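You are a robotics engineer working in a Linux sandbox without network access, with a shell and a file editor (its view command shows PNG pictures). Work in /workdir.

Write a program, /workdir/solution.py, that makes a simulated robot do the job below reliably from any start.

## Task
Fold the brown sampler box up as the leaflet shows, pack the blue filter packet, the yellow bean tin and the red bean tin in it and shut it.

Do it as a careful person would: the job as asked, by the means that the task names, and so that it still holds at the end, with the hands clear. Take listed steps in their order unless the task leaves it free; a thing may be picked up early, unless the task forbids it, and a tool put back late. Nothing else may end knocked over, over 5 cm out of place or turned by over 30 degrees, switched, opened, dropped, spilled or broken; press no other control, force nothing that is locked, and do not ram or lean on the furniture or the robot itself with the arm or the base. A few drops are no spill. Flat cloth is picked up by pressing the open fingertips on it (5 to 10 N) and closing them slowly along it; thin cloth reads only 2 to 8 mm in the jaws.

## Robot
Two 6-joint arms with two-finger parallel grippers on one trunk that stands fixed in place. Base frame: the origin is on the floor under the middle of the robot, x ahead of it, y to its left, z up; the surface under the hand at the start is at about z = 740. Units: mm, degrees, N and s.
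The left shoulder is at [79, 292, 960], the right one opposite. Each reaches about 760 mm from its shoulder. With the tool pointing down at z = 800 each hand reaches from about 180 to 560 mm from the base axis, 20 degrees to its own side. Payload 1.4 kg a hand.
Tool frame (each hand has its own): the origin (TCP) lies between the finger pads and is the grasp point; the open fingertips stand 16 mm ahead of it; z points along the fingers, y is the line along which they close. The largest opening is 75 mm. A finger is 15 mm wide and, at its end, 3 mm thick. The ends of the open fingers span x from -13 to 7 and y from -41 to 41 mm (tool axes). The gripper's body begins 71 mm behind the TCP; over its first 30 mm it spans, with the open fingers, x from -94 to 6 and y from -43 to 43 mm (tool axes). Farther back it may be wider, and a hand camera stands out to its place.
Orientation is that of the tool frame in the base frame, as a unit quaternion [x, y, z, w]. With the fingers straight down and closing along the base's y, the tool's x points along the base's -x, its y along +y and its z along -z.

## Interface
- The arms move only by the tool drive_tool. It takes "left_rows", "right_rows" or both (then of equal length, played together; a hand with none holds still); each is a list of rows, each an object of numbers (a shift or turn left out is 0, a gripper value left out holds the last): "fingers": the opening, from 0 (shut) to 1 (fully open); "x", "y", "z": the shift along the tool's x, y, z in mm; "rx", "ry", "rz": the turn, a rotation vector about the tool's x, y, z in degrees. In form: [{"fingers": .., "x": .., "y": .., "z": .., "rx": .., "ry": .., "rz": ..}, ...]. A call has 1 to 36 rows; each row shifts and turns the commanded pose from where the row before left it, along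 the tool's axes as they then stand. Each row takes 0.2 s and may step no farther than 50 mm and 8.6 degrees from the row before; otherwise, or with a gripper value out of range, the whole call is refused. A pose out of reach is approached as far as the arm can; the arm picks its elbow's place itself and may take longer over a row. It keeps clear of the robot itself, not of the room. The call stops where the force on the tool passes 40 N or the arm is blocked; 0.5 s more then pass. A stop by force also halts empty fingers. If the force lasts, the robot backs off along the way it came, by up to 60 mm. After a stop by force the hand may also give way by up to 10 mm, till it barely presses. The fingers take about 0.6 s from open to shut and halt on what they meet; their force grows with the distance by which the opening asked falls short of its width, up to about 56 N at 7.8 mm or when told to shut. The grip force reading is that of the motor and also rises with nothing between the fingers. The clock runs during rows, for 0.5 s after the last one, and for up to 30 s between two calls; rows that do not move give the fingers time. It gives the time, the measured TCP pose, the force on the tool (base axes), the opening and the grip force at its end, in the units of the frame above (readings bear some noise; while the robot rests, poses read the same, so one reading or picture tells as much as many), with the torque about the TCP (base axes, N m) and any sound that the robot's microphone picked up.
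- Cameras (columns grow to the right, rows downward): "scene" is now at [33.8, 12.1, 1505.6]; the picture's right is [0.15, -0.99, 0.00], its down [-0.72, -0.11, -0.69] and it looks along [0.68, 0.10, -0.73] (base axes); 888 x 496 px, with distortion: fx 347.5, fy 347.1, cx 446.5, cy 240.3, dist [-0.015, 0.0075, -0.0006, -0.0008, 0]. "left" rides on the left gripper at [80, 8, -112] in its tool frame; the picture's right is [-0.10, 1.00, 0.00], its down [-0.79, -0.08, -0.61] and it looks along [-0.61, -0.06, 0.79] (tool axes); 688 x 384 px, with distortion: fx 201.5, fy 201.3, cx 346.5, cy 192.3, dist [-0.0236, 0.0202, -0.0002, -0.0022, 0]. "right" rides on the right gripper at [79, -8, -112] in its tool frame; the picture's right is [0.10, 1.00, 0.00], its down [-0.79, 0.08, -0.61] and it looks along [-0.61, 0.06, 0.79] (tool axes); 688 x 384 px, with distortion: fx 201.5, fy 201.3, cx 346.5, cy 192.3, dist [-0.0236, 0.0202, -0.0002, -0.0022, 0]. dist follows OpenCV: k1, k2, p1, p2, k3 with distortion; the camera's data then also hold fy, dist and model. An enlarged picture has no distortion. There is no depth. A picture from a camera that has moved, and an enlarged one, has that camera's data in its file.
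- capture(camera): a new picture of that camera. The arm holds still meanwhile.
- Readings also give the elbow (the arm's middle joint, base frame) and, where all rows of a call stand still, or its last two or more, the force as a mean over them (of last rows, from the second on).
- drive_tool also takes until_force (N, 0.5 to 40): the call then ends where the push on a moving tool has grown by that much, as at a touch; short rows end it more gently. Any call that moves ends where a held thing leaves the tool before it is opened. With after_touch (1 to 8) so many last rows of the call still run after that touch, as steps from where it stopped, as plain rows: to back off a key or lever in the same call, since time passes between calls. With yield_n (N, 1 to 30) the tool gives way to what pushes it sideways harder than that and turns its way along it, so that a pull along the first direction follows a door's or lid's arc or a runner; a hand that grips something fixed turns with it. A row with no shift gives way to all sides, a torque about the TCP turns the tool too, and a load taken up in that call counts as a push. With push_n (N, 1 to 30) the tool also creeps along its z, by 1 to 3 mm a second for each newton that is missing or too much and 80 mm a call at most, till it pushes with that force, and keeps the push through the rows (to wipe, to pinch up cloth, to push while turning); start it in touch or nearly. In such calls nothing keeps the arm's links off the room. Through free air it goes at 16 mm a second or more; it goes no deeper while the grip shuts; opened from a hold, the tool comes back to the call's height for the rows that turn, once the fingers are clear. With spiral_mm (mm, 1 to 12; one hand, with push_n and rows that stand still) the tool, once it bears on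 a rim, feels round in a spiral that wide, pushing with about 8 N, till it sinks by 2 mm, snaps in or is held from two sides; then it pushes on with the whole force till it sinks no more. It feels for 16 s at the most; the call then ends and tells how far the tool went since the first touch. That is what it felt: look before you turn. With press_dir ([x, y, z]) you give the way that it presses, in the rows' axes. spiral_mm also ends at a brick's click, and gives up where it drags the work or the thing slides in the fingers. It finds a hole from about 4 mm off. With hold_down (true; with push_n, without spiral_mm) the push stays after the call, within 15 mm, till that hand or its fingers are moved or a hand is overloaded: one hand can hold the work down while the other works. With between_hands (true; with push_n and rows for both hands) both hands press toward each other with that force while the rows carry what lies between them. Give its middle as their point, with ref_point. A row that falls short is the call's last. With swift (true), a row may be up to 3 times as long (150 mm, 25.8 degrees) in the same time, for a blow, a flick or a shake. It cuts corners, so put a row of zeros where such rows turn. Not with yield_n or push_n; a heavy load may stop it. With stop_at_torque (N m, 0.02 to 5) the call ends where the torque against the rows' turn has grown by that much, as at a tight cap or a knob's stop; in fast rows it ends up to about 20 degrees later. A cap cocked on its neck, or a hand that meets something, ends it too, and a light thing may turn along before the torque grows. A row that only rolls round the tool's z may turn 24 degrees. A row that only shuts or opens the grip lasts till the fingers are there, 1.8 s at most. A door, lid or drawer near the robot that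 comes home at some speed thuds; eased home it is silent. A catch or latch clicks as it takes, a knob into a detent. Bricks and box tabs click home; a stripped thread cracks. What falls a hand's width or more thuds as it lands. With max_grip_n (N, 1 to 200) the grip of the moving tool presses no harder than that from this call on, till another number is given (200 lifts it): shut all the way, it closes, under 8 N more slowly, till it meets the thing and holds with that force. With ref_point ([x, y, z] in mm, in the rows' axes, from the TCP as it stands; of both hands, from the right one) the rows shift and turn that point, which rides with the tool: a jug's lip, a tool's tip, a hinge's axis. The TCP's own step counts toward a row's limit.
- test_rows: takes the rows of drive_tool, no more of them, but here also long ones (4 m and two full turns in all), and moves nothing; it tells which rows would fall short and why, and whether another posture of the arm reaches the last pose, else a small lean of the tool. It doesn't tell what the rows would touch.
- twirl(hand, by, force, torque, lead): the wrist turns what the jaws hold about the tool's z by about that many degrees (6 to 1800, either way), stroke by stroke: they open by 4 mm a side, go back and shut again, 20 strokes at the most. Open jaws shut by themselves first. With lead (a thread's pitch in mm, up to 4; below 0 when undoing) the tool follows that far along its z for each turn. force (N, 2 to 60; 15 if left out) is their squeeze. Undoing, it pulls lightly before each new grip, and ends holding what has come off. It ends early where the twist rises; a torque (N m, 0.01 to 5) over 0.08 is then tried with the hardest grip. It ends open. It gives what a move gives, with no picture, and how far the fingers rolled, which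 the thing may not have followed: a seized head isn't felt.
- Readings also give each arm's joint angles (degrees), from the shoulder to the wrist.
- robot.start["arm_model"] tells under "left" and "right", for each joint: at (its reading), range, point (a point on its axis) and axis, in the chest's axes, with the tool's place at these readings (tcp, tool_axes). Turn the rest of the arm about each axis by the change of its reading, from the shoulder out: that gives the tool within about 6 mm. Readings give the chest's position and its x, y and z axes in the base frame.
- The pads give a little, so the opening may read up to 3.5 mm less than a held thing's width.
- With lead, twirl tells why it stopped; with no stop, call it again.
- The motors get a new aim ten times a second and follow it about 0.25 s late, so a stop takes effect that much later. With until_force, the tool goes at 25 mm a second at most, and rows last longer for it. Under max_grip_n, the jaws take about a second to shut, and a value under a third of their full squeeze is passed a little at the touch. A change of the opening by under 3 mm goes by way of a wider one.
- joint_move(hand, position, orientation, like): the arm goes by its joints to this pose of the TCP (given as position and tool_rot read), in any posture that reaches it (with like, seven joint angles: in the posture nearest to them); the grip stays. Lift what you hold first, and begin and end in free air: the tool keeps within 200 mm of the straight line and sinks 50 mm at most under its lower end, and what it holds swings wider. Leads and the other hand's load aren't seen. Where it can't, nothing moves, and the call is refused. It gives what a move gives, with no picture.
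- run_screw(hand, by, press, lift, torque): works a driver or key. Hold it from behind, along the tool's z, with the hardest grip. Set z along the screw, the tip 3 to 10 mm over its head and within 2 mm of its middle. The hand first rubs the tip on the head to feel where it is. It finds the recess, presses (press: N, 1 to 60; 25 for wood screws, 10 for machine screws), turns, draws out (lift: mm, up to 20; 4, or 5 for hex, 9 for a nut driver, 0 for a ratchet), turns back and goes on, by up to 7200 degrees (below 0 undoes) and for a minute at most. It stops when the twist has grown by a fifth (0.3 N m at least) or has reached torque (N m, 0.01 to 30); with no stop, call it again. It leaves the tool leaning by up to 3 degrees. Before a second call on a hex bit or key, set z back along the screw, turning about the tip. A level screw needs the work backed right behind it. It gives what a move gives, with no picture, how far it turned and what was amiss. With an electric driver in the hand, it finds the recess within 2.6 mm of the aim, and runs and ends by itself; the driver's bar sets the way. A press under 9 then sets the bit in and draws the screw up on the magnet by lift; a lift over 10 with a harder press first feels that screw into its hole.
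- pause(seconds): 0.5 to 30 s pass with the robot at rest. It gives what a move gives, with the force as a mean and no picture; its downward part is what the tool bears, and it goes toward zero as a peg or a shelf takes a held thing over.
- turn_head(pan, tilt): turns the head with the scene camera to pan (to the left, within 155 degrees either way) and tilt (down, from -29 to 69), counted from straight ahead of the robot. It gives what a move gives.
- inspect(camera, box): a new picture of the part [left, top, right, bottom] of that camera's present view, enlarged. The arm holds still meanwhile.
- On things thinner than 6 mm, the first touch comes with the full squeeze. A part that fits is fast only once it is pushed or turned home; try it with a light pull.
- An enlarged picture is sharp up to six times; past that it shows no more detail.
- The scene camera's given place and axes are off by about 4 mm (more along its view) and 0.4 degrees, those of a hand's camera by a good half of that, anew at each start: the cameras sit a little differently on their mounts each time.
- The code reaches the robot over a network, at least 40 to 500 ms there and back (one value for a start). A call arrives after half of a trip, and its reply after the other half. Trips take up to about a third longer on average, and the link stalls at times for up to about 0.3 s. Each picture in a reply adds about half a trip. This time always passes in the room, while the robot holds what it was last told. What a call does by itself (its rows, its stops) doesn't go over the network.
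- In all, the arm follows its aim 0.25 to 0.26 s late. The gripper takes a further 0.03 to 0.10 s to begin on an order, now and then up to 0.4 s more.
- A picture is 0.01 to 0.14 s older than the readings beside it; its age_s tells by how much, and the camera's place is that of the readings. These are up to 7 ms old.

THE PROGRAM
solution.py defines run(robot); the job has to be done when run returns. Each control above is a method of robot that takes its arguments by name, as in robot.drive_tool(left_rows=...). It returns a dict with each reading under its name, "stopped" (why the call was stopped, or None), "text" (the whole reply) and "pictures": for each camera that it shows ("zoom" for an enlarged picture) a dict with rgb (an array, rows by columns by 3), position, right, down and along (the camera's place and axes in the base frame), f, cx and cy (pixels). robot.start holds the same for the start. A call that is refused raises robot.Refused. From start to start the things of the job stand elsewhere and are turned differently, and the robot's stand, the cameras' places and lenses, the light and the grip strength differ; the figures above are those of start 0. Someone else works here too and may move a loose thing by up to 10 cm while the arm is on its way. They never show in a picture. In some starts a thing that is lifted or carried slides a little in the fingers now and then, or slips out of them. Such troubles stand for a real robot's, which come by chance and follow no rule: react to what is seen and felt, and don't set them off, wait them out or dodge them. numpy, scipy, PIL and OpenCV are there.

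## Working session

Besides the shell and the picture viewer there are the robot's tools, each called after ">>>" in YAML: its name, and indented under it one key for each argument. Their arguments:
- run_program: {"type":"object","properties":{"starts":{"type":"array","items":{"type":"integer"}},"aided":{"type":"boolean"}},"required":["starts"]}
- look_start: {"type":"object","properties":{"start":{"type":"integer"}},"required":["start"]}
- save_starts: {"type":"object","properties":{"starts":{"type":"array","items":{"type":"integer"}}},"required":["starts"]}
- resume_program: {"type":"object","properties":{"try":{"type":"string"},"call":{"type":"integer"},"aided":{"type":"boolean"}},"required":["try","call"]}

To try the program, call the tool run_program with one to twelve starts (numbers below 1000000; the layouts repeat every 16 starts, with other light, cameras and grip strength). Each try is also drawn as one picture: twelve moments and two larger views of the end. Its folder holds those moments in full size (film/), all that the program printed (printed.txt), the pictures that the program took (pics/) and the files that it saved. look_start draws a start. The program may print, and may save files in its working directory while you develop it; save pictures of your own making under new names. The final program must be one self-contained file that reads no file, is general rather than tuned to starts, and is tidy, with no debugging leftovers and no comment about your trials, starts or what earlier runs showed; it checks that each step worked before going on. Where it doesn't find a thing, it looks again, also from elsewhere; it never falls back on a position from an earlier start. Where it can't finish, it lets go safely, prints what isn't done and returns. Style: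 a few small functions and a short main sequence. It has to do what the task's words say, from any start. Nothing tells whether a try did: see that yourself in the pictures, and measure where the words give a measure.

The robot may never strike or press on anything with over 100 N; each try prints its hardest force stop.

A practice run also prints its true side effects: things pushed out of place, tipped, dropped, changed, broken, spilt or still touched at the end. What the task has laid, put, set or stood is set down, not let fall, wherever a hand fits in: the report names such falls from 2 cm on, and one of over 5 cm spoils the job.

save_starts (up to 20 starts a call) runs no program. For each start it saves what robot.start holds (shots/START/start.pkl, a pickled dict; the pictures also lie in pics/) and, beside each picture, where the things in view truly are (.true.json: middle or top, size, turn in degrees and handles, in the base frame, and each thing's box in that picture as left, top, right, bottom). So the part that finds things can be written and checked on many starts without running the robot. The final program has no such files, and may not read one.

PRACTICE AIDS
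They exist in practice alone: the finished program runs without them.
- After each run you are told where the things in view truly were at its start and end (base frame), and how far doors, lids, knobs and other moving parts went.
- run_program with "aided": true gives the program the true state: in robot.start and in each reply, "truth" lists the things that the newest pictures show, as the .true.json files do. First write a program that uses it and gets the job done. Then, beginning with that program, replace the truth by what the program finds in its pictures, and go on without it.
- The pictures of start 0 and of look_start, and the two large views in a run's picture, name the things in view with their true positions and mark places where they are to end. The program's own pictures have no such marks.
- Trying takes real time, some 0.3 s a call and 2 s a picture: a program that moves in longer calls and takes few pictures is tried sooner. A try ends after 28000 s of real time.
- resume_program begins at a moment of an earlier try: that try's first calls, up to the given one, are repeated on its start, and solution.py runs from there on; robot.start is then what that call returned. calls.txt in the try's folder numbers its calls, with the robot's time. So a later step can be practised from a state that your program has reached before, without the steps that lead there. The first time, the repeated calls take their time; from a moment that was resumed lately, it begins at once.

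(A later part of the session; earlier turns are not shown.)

```bash
cd /workdir; ls; cat lib0.py; cat core0.py
```

```text
build.py
core0.py
e1.py
e2.py
e3.py
e4.py
e5.py
e6.py
lib0.py
pics
runs
shots
solution.py
start0
tmp
vis0.py
import numpy as np, cv2, json, pickle
from scipy.spatial.transform import Rotation as Rot, Slerp
np.set_printoptions(precision=1, suppress=True, linewidth=200)
def pose_of(r, h):
    return np.array(r[h+"_position"], float), Rot.from_quat(r[h+"_tool_rot"])
def rows_between(a, b, n=None, step=30, turn=8):
    (p0,R0),(p1,R1)=a,b
    ang=np.degrees((R0.inv()*R1).magnitude())
    if n is None: n=int(max(1,np.ceil(np.linalg.norm(p1-p0)/step),np.ceil(ang/turn)))
    rv=(R0.inv()*R1).as_rotvec()/n
    rows=[];R=R0
    for i in range(n):
        d=R.inv().apply((p1-p0)/n); w=np.degrees(rv)
        rows.append(dict(x=d[0],y=d[1],z=d[2],rx=w[0],ry=w[1],rz=w[2])); R=R*Rot.from_rotvec(rv)
    return [{k:float(v) for k,v in r.items()} for r in rows]
def frame(z,x):
    z=np.array(z,float);z/=np.linalg.norm(z);x=np.array(x,float);x-=z*(x@z);x/=np.linalg.norm(x)
    return Rot.from_matrix(np.column_stack([x,np.cross(z,x),z]))
def proj(pic,P):
    d=np.asarray(P)-pic['position'];z=d@pic['along']
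    return np.stack([d@pic['right']/z*pic['f']+pic['cx'],d@pic['down']/z*pic['f']+pic['cy']],-1)

SIDE={"left":1,"right":-1}
R0=np.array([[0,0,1],[0,1,0],[-1,0,0.]])
LO=np.array([-148,-88,2,-88,2,-118.]);HI=np.array([173,118,175,88,178,118.])
def rx(a): c,s=np.cos(a),np.sin(a); return np.array([[1,0,0],[0,c,-s],[0,s,c]])
def ry(a): c,s=np.cos(a),np.sin(a); return np.array([[c,0,s],[0,1,0],[-s,0,c]])
def rz(a): c,s=np.cos(a),np.sin(a); return np.array([[c,-s,0],[s,c,0],[0,0,1]])
def fk(h,q,full=False):
    s=SIDE[h];q=np.radians(q)
    A=rz(-s*q[0]);p0=np.array([60,300*s,960.]);p1=p0+A@[20,0,0]
    A1=A@ry(q[1]);p2=p1+A1@[0,0,264]
    A2=A1@ry(q[2]-np.pi/2);p3=p2+A2@[245,0,60]
    A3=A2@ry(q[3]);p4=p3+A3@[74,0,0]
    A4=A3@rz(s*(q[4]-np.pi/2));A5=A4@rx(-s*q[5])
    p=p4+A5@[166.3,0,-44]
    if full: return [p0,p1,p2,p3,p4,p],[A,A1,A2,A3,A4,A5]
    return p,A5@R0
def ik(h,p,R):
    s=SIDE[h];W=p+R@[-44,0,-166.3]-[60,300*s,960]
    phi=np.arctan2(W[1],W[0]);L=rz(-phi)@R@R0.T
    a=np.arcsin(np.clip(L[1,0],-1,1));th=np.arctan2(-L[2,0],L[0,0])
    B=(ry(th)@rz(a)).T@L;b=np.arctan2(B[2,1],B[1,1])
    r=np.hypot(W[0],W[1])-20-74*np.cos(th);z=W[2]+74*np.sin(th)
    d=np.hypot(r,z);l2=np.hypot(245,60)
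    c=(d*d-264**2-l2**2)/(2*264*l2)
    if abs(c)>1: return None
    e=np.arccos(c);q1=np.arctan2(r,z)-np.arctan2(l2*np.sin(e),264+l2*np.cos(e));q2=e+np.arctan2(60,245)
    q=np.degrees([-s*phi,q1,q2,th-q1-q2+np.pi/2,s*a+np.pi/2,-s*b]);q[3]=(q[3]+180)%360-180
    return q
def margin(h,p,R):
    q=ik(h,p,R)
    if q is None: return -99
    return min((q-LO).min(),(HI-q).min(),q[2]-25)
def joints(r,h): return np.delete(r[h+"_joint angles"],2)
from vis0 import *
import time
def axes(h,q):
    P,A=fk(h,q,True);s=SIDE[h]
    return P,A,[np.array([0,0,-s]),A[0][:,1],A[0][:,1],A[0][:,1],s*A[3][:,2],-s*A[4][:,0]]
def grav(h,q):
    P,A,ax=axes(h,q)
    com=[(1.5,(P[1]+P[2])/2,1),(1.0,(P[2]+P[3])/2,2),(.45,P[4],3),(.4,P[4]+A[4]@[30,0,0],4),(.65,P[4]+A[5]@[80,0,-10],5)]
    org=[P[0],P[1],P[2],P[3],P[4],P[4]]
    return np.array([sum(m*9.81*np.cross((c-org[j])/1000,[0,0,-1])@ax[j] for m,c,k in com if k>=j) for j in range(6)])
def Tr(r,h): return T_(Rot.from_quat(r[h+"_tool_rot"]).as_matrix(),r[h+"_position"])
SIG=np.r_[1,1.5,1.5,3,2,2, 15,15,15, 2.3,2.3,2.3,.25,.25,.25]
def true_pose(h,x,q,g=None):
    p,R=fk(h,q+x[:6]+.065*(grav(h,q) if g is None else g));return T_(R,p+x[6:9])
def read_pose(h,x,T):
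    q=ik(h,T[:3,3]-x[6:9],T[:3,:3])
    if q is None: raise ValueError("out of reach %s %s"%(h,T[:3,3]))
    q=q-x[:6]-.065*grav(h,q)
    if (q<LO).any() or (q>HI).any(): print("LIMIT",h,q)
    p,R=fk(h,q);return T_(R,p)
def fit_arm(h,views,x0=np.zeros(15)):
    G=[grav(h,q) for q,_ in views]
    def res(x):
        r=[]
        for (q,Tt),g in zip(views,G):
            T=true_pose(h,x,q,g)@twist(x[9:])
            r.append(np.r_[T[:3,3]-Tt[:3,3],5*np.degrees(Rot.from_matrix(T[:3,:3]@Tt[:3,:3].T).as_rotvec())]/.8)
        return np.r_[np.ravel(r),x/SIG]
    f=least_squares(res,x0,loss='soft_l1',f_scale=2)
    return f.x,np.sqrt((res(f.x)[:-15].reshape(-1,6)**2).mean(0))*.8
def interp(A,B,n):
    rv=Rot.from_matrix(A[:3,:3].T@B[:3,:3]).as_rotvec()
    return [T_(A[:3,:3]@Rot.from_rotvec(rv*t).as_matrix(),A[:3,3]*(1-t)+B[:3,3]*t) for t in np.arange(1,n+1)/n]
def dist(A,B): return np.linalg.norm(A[:3,3]-B[:3,3]),np.degrees(Rot.from_matrix(A[:3,:3].T@B[:3,:3]).magnitude())
def tool(tip,z,x,at=(0,0,16)):
    R=frame(z,x).as_matrix();return T_(R,np.asarray(tip,float)-R@at)
class Bot:
    def __init__(s,robot,state=None):
        s.robot=robot;s.n=0;s.f=open("log.txt","w");s.states={}
        if state: s.__dict__.update(state);s.r=robot.start if "left_position" in robot.start else state["r"];return
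        r=s.r=robot.start
        s.cmd={h:Tr(r,h) for h in SIDE};s.x={h:np.zeros(15) for h in SIDE}
        s.mount={h:inv(Tr(r,h))@cam_T(r["pictures"][h]) for h in SIDE};s.B=None
    def log(s,*a): print(s.n,*a,file=s.f,flush=True)
    def call(s,name,**kw):
        r=getattr(s.robot,name)(**kw);s.n+=1
        if "left_position" in r: s.r={k:v for k,v in r.items() if k!="pictures"}
        s.last=r;return r
    def mark(s,name):
        s.states[name]=pickle.loads(pickle.dumps({k:v for k,v in s.__dict__.items() if k not in("robot","f","states","last","rec")}))
        pickle.dump(s.states,open("states.pkl","wb"));s.log("MARK",name)
    def now(s,h): return true_pose(h,s.x[h],ik(h,Tr(s.r,h)[:3,3],Tr(s.r,h)[:3,:3]))
    def aim(s,h): return true_pose(h,s.x[h],ik(h,s.cmd[h][:3,3],s.cmd[h][:3,:3]))
    def move(s,step=30,turn=8,fingers={},tag="",**kw):
        rows={}
        for h in SIDE:
            way=kw.pop(h,None)
            if way is None and h not in fingers: continue
            if way is None: way=[s.aim(h)]
            if isinstance(way,np.ndarray): way=[way]
            A=s.aim(h);rr=[]
            for Bp in way:
                d,a=dist(A,Bp)
                for T in interp(A,Bp,int(max(1,np.ceil(d/step),np.ceil(a/turn)))):
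                    C=read_pose(h,s.x[h],T);D=inv(s.cmd[h])@C;s.cmd[h]=C
                    rr.append(dict(zip(("x","y","z","rx","ry","rz"),map(float,np.r_[D[:3,3],np.degrees(Rot.from_matrix(D[:3,:3]).as_rotvec())]))))
                A=Bp
            if h in fingers: rr[0]["fingers"]=fingers[h]
            rows[h]=rr
        n=max(map(len,rows.values()))
        for h in rows: rows[h]+=[{}]*(n-len(rows[h]))
        for i in range(0,n,36):
            r=s.call("drive_tool",**{h+"_rows":v[i:i+36] for h,v in rows.items()},**kw)
            for h in rows:
                T=s.now(h);Bi=inv(s.B) if s.B is not None else np.eye(4)
                s.log(tag,h,"tip",ap(Bi@T,[0,0,16]),"err",Bi[:3,:3]@(T[:3,3]-s.aim(h)[:3,3]),"F",Bi[:3,:3]@r[h+"_ft_force"],"w",r[h+"_grip_width"],r["stopped"] or "","")
            odd=[l for l in r["text"].split("\n") if not l.startswith(("t:","left_","right_","chest","head pan","left joints allow","right joints allow"))]
            if odd: s.log("   TEXT",odd)
            s.rec=getattr(s,"rec",[])+[(dict(s.cmd),{k:v for k,v in s.r.items() if k not in("text","truth")})];pickle.dump(s.rec,open("rec.pkl","wb"))
            if r["stopped"]:
                for h in rows: s.cmd[h]=Tr(r,h)
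                break
        return r
    def look(s,P=(0,0,20),w=420,tag=""):
        pic=s.scene;c=project(pic,ap(inv(cam_T(pic))@s.B,P));d=np.linalg.norm(ap(s.B,P)-pic["position"]);w=w/d*pic["f"]
        r=s.call("inspect",camera="scene",box=[int(c[0]-w/2),int(c[1]-w*.28),int(c[0]+w/2),int(c[1]+w*.28)])
        s.tell(r,tag);return r["pictures"]["zoom"]
    def tell(s,r,tag=""):
        if "truth" in r:
            ang={"".join(w[0] for w in t["name"][18:].split())+("f" if "flap" in t["name"] else ""):t["now"] for t in r["truth"] if "now" in t}
            b=[t for t in r["truth"] if t["name"]=="brown sampler box"]
            s.log("   SEE",tag," ".join("%s=%.1f"%kv for kv in sorted(ang.items()) if abs(kv[1])>.6),"| %s %.0f %s"%(ap(inv(s.B),b[0]["centre"]),(b[0]["yaw"]-np.degrees(np.arctan2(s.B[1,0],s.B[0,0])))%360-180,b[0]["tilt"]) if b else "")
def park(h): return tool([250,480*SIDE[h],990],[0,0,-1],[-1,0,0])
def calibrate(b,h,n=10):
    rng=np.random.default_rng(1);views=[];c=b.B[:3,3];D=frame([0,0,-1],[-1,0,0])
    while len(views)<n:
        p=c+[rng.uniform(-130,30),rng.uniform(-100,100)+(60 if h=="left" else -40),rng.uniform(70,170)]
        W=p-[60,300*SIDE[h],0];phi=np.arctan2(W[1],W[0])
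        R=Rot.from_euler('z',phi)*Rot.from_euler('xy',[rng.uniform(-35,35),rng.uniform(-40,10)],degrees=True)*D*Rot.from_euler('z',rng.uniform(-80,80),degrees=True)
        T=T_(R.as_matrix(),p)
        if margin(h,p,T[:3,:3])<10 or ap(T,[-44,0,-166])[0]>c[0]+40 or dist(T,b.cmd[h])[1]>110: continue
        b.move(**{h:T},step=40)
        pic=b.call("capture",camera=h)["pictures"][h];Tt=cam_T(pic)@inv(b.mount[h]);q=ik(h,Tt[:3,3],Tt[:3,:3])
        C,k,e,cov=fit_outline(pic,inv(true_pose(h,b.x[h],q)@twist(b.x[h][9:])@b.mount[h])@b.B)
        if k<80: continue
        views.append((q,b.B@inv(C)@inv(b.mount[h])));b.x[h],rms=fit_arm(h,views,b.x[h])
    b.log("cal",h,b.x[h],rms);b.views=getattr(b,"views",{});b.views[h]=views
def dirv(az,tilt):
    a,t=np.radians([az,tilt]);return np.array([np.cos(a)*np.sin(t),np.sin(a)*np.sin(t),-np.cos(t)])
def hv(az): return dirv(az,90)
def bt(b,tip,z,x,at=(0,0,16)): return b.B@tool(tip,z,x,at)
def peek(b,h,tag="",box=[200,90,490,252]):
    r=b.call("inspect",camera=h,box=box);b.tell(r,tag);return r
def spy(b,h,P,w=110,tag=""):
    T=b.now(h)@twist(b.x[h][9:])@b.mount[h];Pc=ap(inv(T)@b.B,P)
    c=project(dict(f=201.5,cx=346.5,cy=192.3),Pc);w=w/Pc[2]*201.5
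    r=b.call("inspect",camera=h,box=[int(c[0]-w/2),int(c[1]-w*.28),int(c[0]+w/2),int(c[1]+w*.28)]);b.tell(r,tag);return r

def pinch_pose(b,org,o,u,z,roll,lean,w,xs,F=None):
    """org: crease point; o: outward azimuth; inner pad corner at u outward of crease; roll>0 inward; xs: sign of tool x along (k cross o)"""
    o=hv(o);k=np.array([0,0,1.]);c=np.cross(k,o)*xs;t,l=np.radians([roll,lean])
    y=o*np.cos(t)+k*np.sin(t);z0=-k*np.cos(t)+o*np.sin(t)
    zz=z0*np.cos(l)-c*np.sin(l);x=c*np.cos(l)+z0*np.sin(l)
    sy=np.sign(np.cross(zz,x)@y)
    return bt(b,np.r_[org,0]+o*u+k*z,zz,x,at=(5*np.sign(lean),-sy*w/2,16))

STIFF=np.array([350,350,400,15,15,12.])
def jac(h,q):
    P,A,ax=axes(h,q);org=[P[0],P[1],P[2],P[3],P[4],P[4]]
    return np.array([np.r_[np.cross(a,(P[5]-o)/1000),a] for a,o in zip(ax,org)]).T
from types import SimpleNamespace
def W(T,F=(0,0,0),at=(0,0,16),w=None):
    F=np.array(F,float);return SimpleNamespace(T=T,w=w,F=F if len(F)==6 else np.r_[F,np.cross(T[:3,:3]@at,F)/1000])
def command(h,x,T,F):
    q=ik(h,T[:3,3]-x[6:9],T[:3,:3])
    if q is None: raise ValueError("out of reach %s %s"%(h,T[:3,3]))
    tau=jac(h,q).T@F
    q=q-x[:6]-.065*(grav(h,q)-tau)+np.degrees(tau/STIFF)
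    p,R=fk(h,np.clip(q,LO+1.5,HI-1.5));return T_(R,p),q
def go(s,step=30,turn=8,tag="",quiet=False,**kw):
    rows={};s.goal=getattr(s,"goal",{})
    for h in SIDE:
        way=kw.pop(h,None)
        if way is None: continue
        if not isinstance(way,list): way=[way]
        A=s.goal.get(h) or W(s.aim(h));rr=[];worst=99
        for Bp in way:
            if isinstance(Bp,np.ndarray): Bp=W(Bp)
            if not isinstance(Bp,SimpleNamespace): Bp=W(A.T,A.F,w=Bp)
            d,a=dist(A.T,Bp.T);n=int(max(1,np.ceil(d/step),np.ceil(a/turn),np.abs(A.F-Bp.F)[:3].max()/5));k=len(rr)
            for i,T in enumerate(interp(A.T,Bp.T,n)):
                C,q=command(h,s.x[h],within(h,s.x[h],T),A.F+(Bp.F-A.F)*(i+1)/n);worst=min(worst,(q-LO).min(),(HI-q).min());d,a=dist(s.cmd[h],C)
                for C in interp(s.cmd[h],C,int(max(d/49,a/8.5))+1):
                    D=inv(s.cmd[h])@C;s.cmd[h]=C
                    rr.append(dict(zip(("x","y","z","rx","ry","rz"),map(float,np.r_[D[:3,3],np.degrees(Rot.from_matrix(D[:3,:3]).as_rotvec())]))))
            if Bp.w is not None: rr[k]["fingers"]=float(np.clip(Bp.w/75,0,1))
            A=Bp
        if worst<1: s.log("LIMIT",h,worst)
        rows[h]=rr;s.goal[h]=A
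    n=max(map(len,rows.values()))
    for h in rows: rows[h]+=[{}]*(n-len(rows[h]))
    for i in range(0,n,36):
        r=s.call("drive_tool",**{h+"_rows":v[i:i+36] for h,v in rows.items()},**kw)
        odd=[l for l in r["text"].split("\n") if not l.startswith(("t:","left_","right_","chest","head pan","left joints allow","right joints allow","stop"))]
        if odd: s.log("   TEXT",odd)
        if r["stopped"] or "out of reach" in r["text"]:
            for h in rows: s.cmd[h]=Tr(r,h);s.goal[h]=W(s.now(h))
            break
    for h in rows:
        T=s.now(h);Bi=inv(s.B);G=s.goal[h].T
        if not quiet: s.log(tag,h[0],"tip",ap(Bi@T,[0,0,16]),"err",Bi[:3,:3]@(ap(T,[0,0,16])-ap(G,[0,0,16])),"%.1f"%dist(T,G)[1],"F",Bi[:3,:3]@r[h+"_ft_force"],"w",r[h+"_grip_width"],"g",r[h+"_grip_force"],(r["stopped"] or "")[:90])
    s.rec=getattr(s,"rec",[])+[(dict(s.cmd),{k:v for k,v in s.r.items() if k not in("text","truth")})];pickle.dump(s.rec,open("rec.pkl","wb"))
    return r
def now(s,h):
    T=Tr(s.r,h);q=ik(h,T[:3,3],T[:3,:3]);F=np.r_[s.r[h+"_ft_force"],s.r[h+"_torque"]]
    return true_pose(h,s.x[h],q,grav(h,q)+(jac(h,q).T@F if np.linalg.norm(F[:3])>5 else 0))
Bot.go=go;Bot.now=now
def pinch(b,org,o,u,z,roll,lean,w,xs,press=0,cmd=None):
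    T=pinch_pose(b,org,o,u,z,roll,lean,w,xs);p=ap(inv(T)@b.B,np.r_[org,0]+hv(o)*u+[0,0,z])
    return W(T,(0,0,-press),p,cmd)
def retruth(b,r):
    t=[t for t in r["truth"] if t["name"]=="brown sampler box"]
    if t: b.B=T_(rz(np.radians(t[0]["yaw"]-180)),np.r_[t[0]["centre"][:2],740])
def angles(r): return {"".join(w[0] for w in t["name"][18:].split())+("f" if "flap" in t["name"] else ""):t["now"] for t in r["truth"] if "now" in t}
def clamp_pose(b,org,o,a,r,xs,lean=0,press=0,cmd=None,off=0):
    """tool along the panel (angle a from flat), tip r from the crease, off toward the inside"""
    T=pinch_pose(b,org,o,0,1.4,a-90,lean,0,xs);O=hv(o);t=np.radians(a)
    T[:3,3]+=b.B[:3,:3]@((O*np.cos(t)+[0,0,np.sin(t)])*r+(-O*np.sin(t)+[0,0,np.cos(t)])*off)
    return W(T,(0,0,-press),(0,0,16),cmd)

def crease(b,x,y,az): return b.B@T_(rz(np.radians(az)),[x,y,0])
def hand(K,xs,P,roll,s=0,depth=0):
    r=np.radians(roll);out=np.array([np.cos(r),0,np.sin(r)]);z=np.array([np.sin(r),0,-np.cos(r)])
    return K@T_(np.column_stack([[0,xs,0],xs*out,z]),np.array([P[0],0,P[1]])-s*out-(16-depth)*z)
def up(T,dz): return T_(T[:3,:3],T[:3,3]+[0,0,dz])
def edge(L,a): a=np.radians(a);return np.array([L*np.cos(a),L*np.sin(a)+1.4])
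def land(b,h,T):
    for dz in (-3,-5,-7,-9):
        b.go(**{h:up(T,dz)},step=4,tag="land")
        if b.r[h+"_ft_force"][2]>5: break
    return up(T,b.now(h)[2,3]-T[2,3])

def within(h,x,T):
    tip=ap(T,[0,0,16]);out=tip-[60,300*SIDE[h],0];ax=np.cross([0,0,-1],out);ax/=np.linalg.norm(ax)
    for a in range(0,70):
        R=Rot.from_rotvec(ax*np.radians(a)).as_matrix()@T[:3,:3];U=T_(R,tip-R@[0,0,16])
        q=ik(h,U[:3,3]-x[6:9],R)
        if q is not None and q[2]-x[2]>28 and q[3]-x[3]<86: return U
    return T
def span(L,u,D,r):
    r=np.radians(r);p=np.array([u-D*np.sin(r),1.4+D*np.cos(r)]);d=p@[np.cos(r),np.sin(r)]
    return -d+np.sqrt(d*d-p@p+L*L)
def lift(b,h,K,L,xs,a0=0,roll=38,press=27):
    e=edge(L,a0);w=min(75,L+24);T=hand(K,xs,(e[0]+8,0),-2.2,w/2)
    b.go(**{h:[W(up(T,e[1]+25),w=w),up(T,7)]},max_grip_n=200.,tag="above")
    T=land(b,h,T)
    b.go(**{h:W(T,(0,0,-press+3))},tag="press")
    b.go(**{h:e[0]-3},max_grip_n=14.,tag="squeeze")
    w=b.r[h+"_grip_width"];at=np.array([0,-xs*(w/2+2),16]);P=ap(inv(K)@b.now(h),at)[[0,2]];b.log("pivot",P,"edge",ap(inv(K)@b.now(h),[0,xs*w/2,16]))
    u=e[0]-w-2;D=e[1]-2.5;way=[];cmd=w;slide=5 if a0<8 else 2
    for r in np.linspace(0,roll,9):
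        s=slide*r/roll;v=span(L,u+s,D,r)
        new=None
        if r==0 or v-2-2.5<cmd: new=cmd=min(cmd-3.1,v-2-3)
        way.append(W(hand(K,xs,P+[s,0],r,-v/2-1),(0,0,-press),at,w=new))
    b.log([(x.w) for x in way])
    b.go(**{h:way},max_grip_n=200.,tag="roll")
    ok=b.r[h+"_grip_force"]>3
    peek(b,h);P=P+[slide,0]
    b.go(**{h:[W(hand(K,xs,P,roll,-v/2),(0,0,-8),at,w=75),hand(K,xs,P+[-4,6],roll,-39),hand(K,xs,P+[-4,12],15,-39)]},tag="release")
    return ok
def bend(b,h,K,L,xs,a0,over=118,tilt=15,D=22,M=.3):
    def width(a): m=np.radians(90-tilt-a);return D*np.tan(m)+2.8/np.cos(m)
    w=width(a0);T=hand(K,xs,edge(L,a0),-tilt,w/2,D)
    b.go(**{h:[W(hand(K,xs,edge(L,a0),-tilt,w/2,-5),w=w+24),T]},tag="straddle")
    b.go(**{h:0},max_grip_n=12.,tag="grip");peek(b,h)
    way=[W(hand(K,xs,edge(L,a)+[0,2],-tilt,width(a)/2,D)) for a in np.linspace(a0,90-tilt,4)]
    way[0].w=0
    b.go(**{h:way},step=8,max_grip_n=200.,tag="raise");peek(b,h)
    way=[W(hand(K,xs,edge(L,a),a-90,0,D),np.r_[0,0,-2,-M*K[:3,1]]) for a in np.linspace(90-tilt,over,7)[1:]]
    b.go(**{h:way},tag="over");peek(b,h)
    T=hand(K,xs,edge(L,90),0,0,D)
    b.go(**{h:[hand(K,xs,edge(L,(over+90)/2),(over-90)/2,0,D),T]},tag="back")
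    b.go(**{h:[30,T,up(T,50)]},tag="off");return peek(b,h)
def fold(b,h,name,x,y,az,L,xs,over=118):
    a=0
    for i in range(4):
        lift(b,h,crease(b,x,y,az),L,xs,a)
        r=peek(b,h);retruth(b,r);a=angles(r)[name]
        if a>33: break
    b.mark(name+"_lifted")
    retruth(b,bend(b,h,crease(b,x,y,az),L,xs,a,over))
    b.mark(name)
def drag(b,h,goal,at=(0,-80)):
    P=lambda B:B@hand(T_(rz(np.pi),[*at,0]),1,(0,2.8),0)
    b.go(**{h:[W(up(P(b.B),40),w=75),up(P(b.B),7)]})
    T=land(b,h,P(b.B));dz=T[2,3]-P(b.B)[2,3]
    b.go(**{h:W(T,(0,0,-12))})
    b.go(**{h:W(up(P(goal),dz),(0,0,-12))},step=15,turn=4,tag="drag")
    b.go(**{h:[up(P(goal),dz),up(P(goal),50)]});b.B=goal
    retruth(b,peek(b,h))
def resync(b,h):
    T=b.cmd[h]
    b.call("joint_move",hand=h,position=list(map(float,T[:3,3])),orientation=list(map(float,Rot.from_matrix(T[:3,:3]).as_quat())))
def flatten(b,h,K,L,xs,a0,goal,roll=30,press=20,dwell=0):
    e=edge(L,a0);g=edge(L,goal);r=np.radians(roll)
    u=max(e[0]+6-75,g[0]-4+(g[1]-2.8)*np.tan(r));w=min(75,e[0]+10-u)
    T=hand(K,xs,(u,2.8),0,-w/2)
    b.go(**{h:[W(up(T,60),w=w),up(T,7)]},max_grip_n=200.,tag="above")
    T=land(b,h,T);P=np.array([u,2.8+T[2,3]-hand(K,xs,(u,2.8),0,-w/2)[2,3]])
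    def way(r,w,cmd=True,F=press): return W(hand(K,xs,P,r,-w/2-np.sin(np.radians(r))*2),(0,0,-F),(0,-xs*w/2,16),w=w if cmd else None)
    a=np.radians(goal);end=(-u*np.sin(a)+1.4*np.cos(a)+1.4)/np.sin(a-r)
    mid=-u*np.cos(r)+3
    ws=np.linspace(w,mid,6)[1:];rs=np.linspace(0,roll,6)[1:]
    b.go(**{h:[way(0,w)]+[way(r_,w_) for r_,w_ in zip(rs,ws)]},tag="mid");peek(b,h)
    b.go(**{h:[way(roll,w_) for w_ in np.linspace(mid,end,5)[1:]]},tag="end %.1f u %.1f"%(end,u));peek(b,h)
    if dwell: b.call("pause",seconds=dwell);peek(b,h)
    b.go(**{h:[way(roll,mid),way(roll/2,(mid+w)/2),way(0,w),way(0,w,F=0),up(way(0,w).T,60)]},tag="off")
    r=peek(b,h);retruth(b,r);return r
```

```bash
cd /workdir; cat vis0.py build.py e1.py e5.py e6.py; ls runs | tail -30
```

```text
from lib0 import *
from scipy.optimize import least_squares
from scipy.ndimage import map_coordinates, gaussian_filter
HALF=[(0,201.4),(30,201.4),(31.5,204.2),(63,204.2),(64.7,201.4),(81,201.4),(83.5,144.5),(87.6,144.5),(89.8,147.3),(128,147.3),(137.7,127.5),(137.7,88.2),(139.4,88.2),(139.4,-88.2),(137.7,-88.2),(137.7,-127.5),(128,-147.3),(89.8,-147.3),(86.5,-144.6),(82.7,-144.6),(82.7,-150.6),(91,-152.3),(99.7,-158),(108.7,-168),(117.7,-182),(126.7,-199.6),(126.7,-292),(82.7,-309.3),(82.7,-316.5),(77,-316.5),(65.5,-360.6),(0,-360.6)]
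OUT=np.array(HALF+[(-x,y) for x,y in HALF[-2:0:-1]],float)
def outline_samples(step=5):
    P=[];N=[]
    for a,b in zip(OUT,np.roll(OUT,-1,0)):
        L=np.linalg.norm(b-a)
        if L<9: continue
        t=(b-a)/L
        for s in np.linspace(3,L-3,max(2,int(L/step))): P.append(a+t*s);N.append([-t[1],t[0]])
    return np.c_[P,np.full(len(P),2.8)],np.c_[N,np.zeros(len(N))]
def project(pic,Pc):
    x=Pc[...,0]/Pc[...,2];y=Pc[...,1]/Pc[...,2]
    if "dist" in pic:
        k1,k2,p1,p2,k3=pic["dist"];r2=np.minimum(x*x+y*y,9);g=1+k1*r2+k2*r2*r2+k3*r2**3
        x,y=x*g+2*p1*x*y+p2*(r2+2*x*x),y*g+p1*(r2+2*y*y)+2*p2*x*y
    return np.stack([x*pic["f"]+pic["cx"],y*pic.get("fy",pic["f"])+pic["cy"]],-1)
def T_(R,p):
    T=np.eye(4);T[:3,:3]=R;T[:3,3]=p;return T
def cam_T(pic):
    R=np.column_stack([pic["right"],pic["down"],pic["along"]]);u,_,v=np.linalg.svd(R);return T_(u@v,pic["position"])
def ap(T,P): return np.asarray(P)@T[:3,:3].T+T[:3,3]
inv=np.linalg.inv
def twist(v): return T_(Rot.from_rotvec(np.radians(v[3:])).as_matrix(),v[:3])
PIV={"back wall":(0,-91.5),"front wall":(0,91.5),"inner wall":(0,151.5),"left back ear":(113.7,-88.2),"left front ear":(113.7,88.2),"left side":(86.5,0),"lid":(0,-144.5),"right back ear":(-113.7,-88.2),"right front ear":(-113.7,88.2),"right lid wing":(-82,-231.4),"left lid wing":(82,-231.4),"right side":(-86.5,0),"wall top":(0,144.5),"lid flap":(0,-316.5)}
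def true_box(truth):
    A=[];B=[]
    for t in truth:
        n=t["name"][18:]
        if t["name"]=="brown sampler box": A.append((0,0));B.append(t["centre"][:2])
        elif n in PIV: A.append(PIV[n]);B.append(t["pivot"][:2])
    A=np.array(A,float);B=np.array(B,float);a=A-A.mean(0);b=B-B.mean(0)
    psi=np.arctan2((a[:,0]*b[:,1]-a[:,1]*b[:,0]).sum(),(a*b).sum());R=rz(psi)
    return T_(R,np.r_[B.mean(0)-R[:2,:2]@A.mean(0),740])
def fit_outline(pic,C,draw=None):
    """C: box->camera"""
    rgb=pic["rgb"].astype(float);H,W=rgb.shape[:2]
    P,N=outline_samples()
    lg=np.log(gaussian_filter(rgb,(.6,.6,0))+8)
    def samp(uv,im=lg): return np.stack([map_coordinates(im[...,c],[uv[...,1],uv[...,0]],order=1,mode='nearest') for c in range(3)],-1)
    for reach in (22,14,8,4,3):
        Pc=ap(C,P);uv=project(pic,Pc);n=project(pic,ap(C,P+N))-uv;tt=project(pic,ap(C,P+N[:,[1,0,2]]*[1,-1,0]))-uv
        nn=tt[:,::-1]*[1,-1];nn/=np.linalg.norm(nn,axis=1)[:,None];nn*=np.sign((nn*n).sum(1))[:,None]
        ok=(Pc[:,2]>30)&(uv>5).all(1)&(uv[:,0]<W-5)&(uv[:,1]<H-5)&(np.abs(Pc[:,0])<2*Pc[:,2])
        s=np.arange(-reach-3,reach+3.1,.5)
        v=samp(uv[:,None]+s[None,:,None]*nn[:,None],gaussian_filter(rgb,(.5,.5,0)))
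        l=np.log(v+8);red=l[...,0]-l[...,2];gr=l[...,0]-l[...,1]
        g=v[...,1]+v[...,2]
        k=3
        step=(g[:,:-2*k]-g[:,2*k:])/(g[:,:-2*k]+g[:,2*k:]+10)
        i=np.arange(len(s))[k:-k];inn=np.clip(i-5,0,len(s)-1);out=np.clip(i+5,0,len(s)-1)
        good=(red[:,inn]>0.25)&(gr[:,out]>gr[:,inn]+0.04)
        sc=np.where(good,step,0)
        j=sc.argmax(1);best=sc.max(1);ok&=(best>0.08)
        # half-level crossing
        d=np.zeros(len(P))
        for m in np.where(ok)[0]:
            a=j[m]+k;lo=max(a-4,0);hi=min(a+4,len(s)-1);w=np.maximum(g[m,lo:hi]-g[m,lo+1:hi+1],0)**2
            d[m]=(w*(s[lo:hi]+.25)).sum()/max(w.sum(),1e-9)
        tgt=uv+d[:,None]*nn
        def res(x): return ((project(pic,ap(C@twist(x),P[ok]))-tgt[ok])*nn[ok]).sum(1)
        r=least_squares(res,np.zeros(6),loss='cauchy',f_scale=max(.5,reach/8));C=C@twist(r.x)
    e=np.abs(res(np.zeros(6)));
    if draw:
        im=cv2.resize(pic["rgb"][...,::-1],None,fx=2,fy=2)
        for p,o in zip(project(pic,ap(C,P)),ok):
            if np.isfinite(p).all() and np.abs(p).max()<5000: cv2.circle(im,tuple(((p+.25)*2).round().astype(int)),1,(0,255,0) if o else (0,0,255),-1)
        cv2.imwrite(draw,im)
    J=r.jac;cov=inv(J.T@J+1e-9*np.eye(6))*.25
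    return C,int((e<1).sum()),np.median(e),cov
import sys,re,pickle,base64,zlib
# usage: build.py exp.py [run mark]
src=""
for f in ("lib0.py","vis0.py","core0.py",sys.argv[1]):
    src+=re.sub(r"^from (lib0|vis0|core0) import \*\n","",open(f).read(),flags=re.M)+"\n"
st=None
if len(sys.argv)>2:
    st=pickle.load(open(f"runs/{sys.argv[2]}/states.pkl","rb"))[sys.argv[3]];print("resume",sys.argv[2],"call",st["n"])
src+="import base64,zlib\nSTATE=pickle.loads(zlib.decompress(base64.b64decode(%r)))\n"%base64.b64encode(zlib.compress(pickle.dumps(st)))
open("solution.py","w").write(src)
def run(robot):
    b=Bot(robot)
    b.move(left=park("left"),right=park("right"),step=40)
    tr=robot.start["truth"];c=true_box(tr)[:3,3]
    b.call("turn_head",pan=float(np.degrees(np.arctan2(c[1]-30,c[0]))),tilt=62.)
    r=b.call("capture",camera="scene");b.scene={k:v for k,v in r["pictures"]["scene"].items() if k!="rgb"}
    b.B=true_box(tr+r["truth"])
    for h in SIDE:
        b.call("inspect",camera=h,box=[260,130,430,225])
    b.move(fingers={"left":0,"right":0})
    for h in SIDE:
        calibrate(b,h);b.move(**{h:park(h)},step=40)
    b.mark("cal")
def run(robot):
    b=Bot(robot,STATE)
    drag(b,"right",T_(np.eye(3),[385,-150,740]))
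    b.mark("dragged")
    fold(b,"right","rs",-86.5,-30,180,53,1)
    b.go(right=hand(crease(b,86.5,-30,0),-1,(0,90),0),step=40)
    fold(b,"right","ls",86.5,-30,0,53,-1)
def run(robot):
    b=Bot(robot,STATE)
    h="right"
    r=peek(b,h)
    for goal,dwell in ((150,0),(150,0),(150,25),(165,0),(175,0)):
        r=flatten(b,h,crease(b,86.5,-30,0),53,-1,angles(r)["ls"],goal,dwell=dwell)
    b.mark("far")
    b.go(right=hand(crease(b,-86.5,-30,180),1,(0,90),0),step=40);r=peek(b,h)
    for goal,dwell in ((160,0),(172,0)):
        r=flatten(b,h,crease(b,-86.5,-30,180),53,1,angles(r)["rs"],goal,dwell=dwell)
    b.mark("near")
002_start0
003_start0
004_start0
005_start0
005_start4
006_start6
007_start6
008_start6
009_start6
010_start6
011_start6
012_start6
013_start6
014_start6
015_start6
016_start6
017_start6
018_start6
019_start6
020_start6
021_start6
022_start6
```

```bash
cd /workdir; ls pics start0/pics tmp shots/6 shots/6/pics runs/001* runs/002_start0/pics 2>/dev/null | head -120
```

```text
pics:

runs/002_start0/pics:
000_left.json
000_left.png
000_right.json
000_right.png
000_scene.json
000_scene.png
002_scene.json
002_scene.png
003_zoom.json
003_zoom.png
005_scene.json
005_scene.png
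007_scene.json
007_scene.png
008_zoom.json
008_zoom.png

shots/6:
pics
start.pkl

shots/6/pics:
000_left.json
000_left.png
000_left.true.json
000_right.json
000_right.png
000_right.true.json
000_scene.json
000_scene.png
000_scene.true.json

start0/pics:
000_left.json
000_left.png
000_right.json
000_right.png
000_scene.json
000_scene.png

tmp:
005_start0.pkl
005_start4.pkl
a.png
b.png
fit0.png
fit1.png
fit10.png
fit11.png
fit12.png
fit13.png
fit14.png
fit15.png
fit16.png
fit17.png
fit18.png
fit19.png
fit2.png
fit20.png
fit21.png
fit22.png
fit23.png
fit24.png
fit25.png
fit26.png
fit27.png
fit28.png
fit29.png
fit3.png
fit30.png
fit31.png
fit32.png
fit33.png
fit34.png
fit35.png
fit36.png
fit37.png
fit38.png
fit39.png
fit4.png
fit40.png
fit5.png
fit6.png
fit7.png
fit8.png
fit9.png
geo.py
k.py
kin0.py
mont.py
mosaic_raw.png
reach.py
t1.py
t2.py
t3.py
t4.py
top.py
```

View /workdir/start0/pics/000_scene.png

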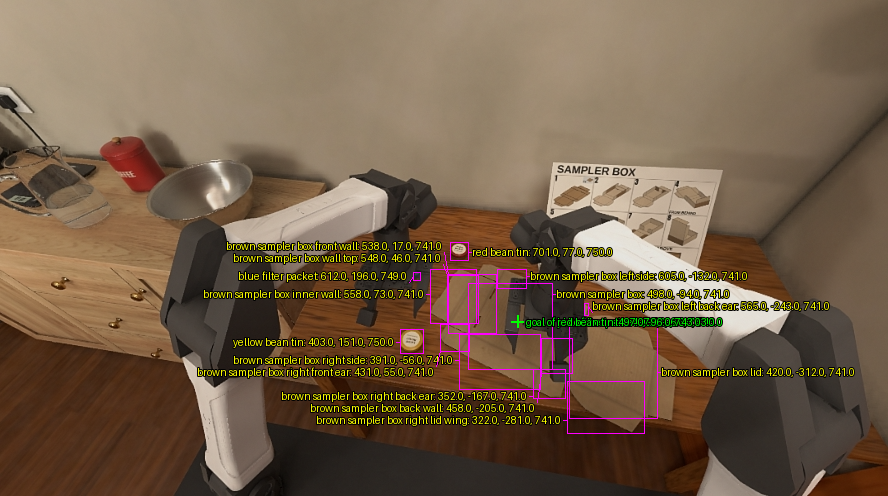

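```bash
cd /workdir; ls runs/; ls runs/003_start0/pics runs/004_start0/pics; python3 -c "
import json
print(json.dumps(json.load(open('shots/6/pics/000_scene.true.json')),indent=0)[:3500].replace('\n',' '))"
```

```text
002_start0
003_start0
004_start0
005_start0
005_start4
006_start6
007_start6
008_start6
009_start6
010_start6
011_start6
012_start6
013_start6
014_start6
015_start6
016_start6
017_start6
018_start6
019_start6
020_start6
021_start6
022_start6
runs/003_start0/pics:
000_left.json
000_left.png
000_right.json
000_right.png
000_scene.json
000_scene.png
002_zoom.json
002_zoom.png
003_zoom.json
003_zoom.png
004_zoom.json
004_zoom.png
005_zoom.json
005_zoom.png
006_zoom.json
006_zoom.png
009_zoom.json
009_zoom.png
010_zoom.json
010_zoom.png
011_zoom.json
011_zoom.png
012_zoom.json
012_zoom.png

runs/004_start0/pics:
000_left.json
000_left.png
000_right.json
000_right.png
000_scene.json
000_scene.png
033_scene.json
033_scene.png
034_zoom.json
034_zoom.png
037_scene.json
037_scene.png
038_zoom.json
038_zoom.png
039_scene.json
039_scene.png
040_zoom.json
040_zoom.png
042_scene.json
042_scene.png
043_zoom.json
043_zoom.png
044_right.json
044_right.png
{ "time_s": 0.0, "things": [ { "name": "brown sampler box", "centre": [ 429.0, -128.0, 741.0 ], "size": [ 173.0, 183.0, 3.0 ], "yaw": 177.0, "tilt": 0, "foot_top_z": [ 740.0, 743.0 ], "box": [ 480, 213, 560, 288 ] }, { "name": "blue filter packet", "centre": [ 647.0, -15.0, 749.0 ], "size": [ 52.0, 72.0, 18.0 ], "yaw": -3.0, "tilt": 0, "foot_top_z": [ 740.0, 758.0 ], "box": [ 467, 162, 496, 184 ] }, { "name": "brown sampler box inside", "top": [ 429.0, -130.0, 743.0 ], "size": [ 146.0, 146.0 ], "yaw": 177.0 }, { "name": "yellow bean tin", "centre": [ 262.0, 92.0, 750.0 ], "size": [ 54.0, 54.0, 20.0 ], "yaw": 103.0, "tilt":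 0, "foot_top_z": [ 740.0, 760.0 ], "box": [ 408, 288, 433, 315 ] }, { "name": "red bean tin", "centre": [ 657.0, 79.0, 750.0 ], "size": [ 54.0, 54.0, 20.0 ], "yaw": -140.0, "tilt": 0, "foot_top_z": [ 740.0, 760.0 ], "box": [ 445, 157, 457, 176 ] }, { "name": "brown sampler box right side", "centre": [ 316.0, -122.0, 741.0 ], "moves": "turns", "axis": [ 0.06, 1.0, 0.0 ], "pivot": [ 343.0, -123.0, 741.0 ], "now": 0.0, "shut_open": [ 90.0, 0.0 ], "box": [ 477, 274, 558, 309 ] }, { "name": "brown sampler box right back ear", "centre": [ 310.0, -239.0, 741.0 ], "handles": [ [ 313.0, -262.0, 741.0 ] ], "moves": "turns", "axis": [ -1.0, 0.06, 0.0 ], "pivot": [ 311.0, -210.0, 741.0 ], "now": 0.0, "shut_open": [ 90.0, 0.0 ], "box": [ 557, 287, 584, 311 ] }, { "name": "brown sampler box back wall", "centre": [ 423.0, -246.0, 741.0 ], "moves": "turns", "axis": [ -1.0, 0.06, 0.0 ], "pivot": [ 424.0, -220.0, 741.0 ], "now": -0.0, "shut_open": [ 90.0, 0.0 ], "box": [ 559, 224, 583, 291 ] }, { "name": "brown sampler box right front ear", "centre": [ 323.0, -5.0, 741.0 ], "handles": [ [ 329.0, 18.0, 741.0 ] ], "moves": "turns", "axis": [ 1.0, -0.06, 0.0 ], "pivot": [ 321.0, -34.0, 741.0 ], "now": -0.0, "shut_open": [ 90.0, 0.0 ], "box": [ 452, 271, 481, 295 ] }, { "name": "brown sampler box front wall", "centre": [ 436.0, -10.0, 741.0 ], "moves": "turns", "axis": [ 1.0, -0.06, 0.0 ], "pivot": [ 434.0, -37.0, 741.0 ], "now": -0.0, "shut_open": [ 90.0, 0.0 ], "box": [ 456, 210, 488, 274 ] }, { "name": "brown sampler box left side", "centre": [ 542.0, -135.0, 741.0 ], "moves": "turns", "axis": [ -0.06, -1.0, 0.0 ], "pivot": [ 516.0, -133.0, 741.0 ], "now": 0.0, "shut_open": [ 90.0, 0.0 ], "box": [ 489, 197, 559, 224 ] }, { "name": "brown sampler box left back ear", "centre": [ 535.0, -252.0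, 741.0 ], "handles": [ [ 524.0, -274.0, 741.0 ] ], "moves": "turns", "axis": [ -1.0, 0.06, 0.0 ], "pivot": [ 538.0, -223.0, 741.0 ], "now": 0.0, "shut_open": [ 90.0, 0.0 ], "box": [ 559, 207, 583, 226 ] }, { "name": "brown sampler box right lid wing", "centre": [ 313.0, -357.0, 741.0 ], "handles": [ [ 296.0, -368.0, 741.0 ] ], "moves": "turns", "axis": [ 0.06, 1.0, 0.0 ], "pivot": [ 334.0, -355.0, 741.0 ], "now": 0.0, "shut_open": [ 90.0, 0.0 ], "box": [ 585, 289, 657, 319 ] }, { "name": "brown sampler box inner wall", "centre": [ 439.0, 49.0, 741.0 ], "handles": [ [ 440.0, 67.0, 741.0 ] ], "moves": "turns", "axis": [ 1.0, -0.06, 0.0 ], "pivot": [ 438.0, 23.0, 741.0 ], "now": -0.0, "shut_open": [ 90.0, 0.0 ], "box": [ 433, 209, 465, 269 ] }, { "name": "brown sampler box wall top", "centre": [ 438.0, 20.0, 741.0 ], "moves": "turns", "axis": [ 1.0, -0.06, 0.0 ], "pivot": [ 437.0, 16.0, 741.0 ], "now": -0.0, "shut_open": [ 90.0, 0.0 ], "box": [ 454, 210, 467, 269 ] }, { "name": "brown sampler box lid", "centre": [ 416.0, -359.0, 741.0 ], "moves": "turns
```

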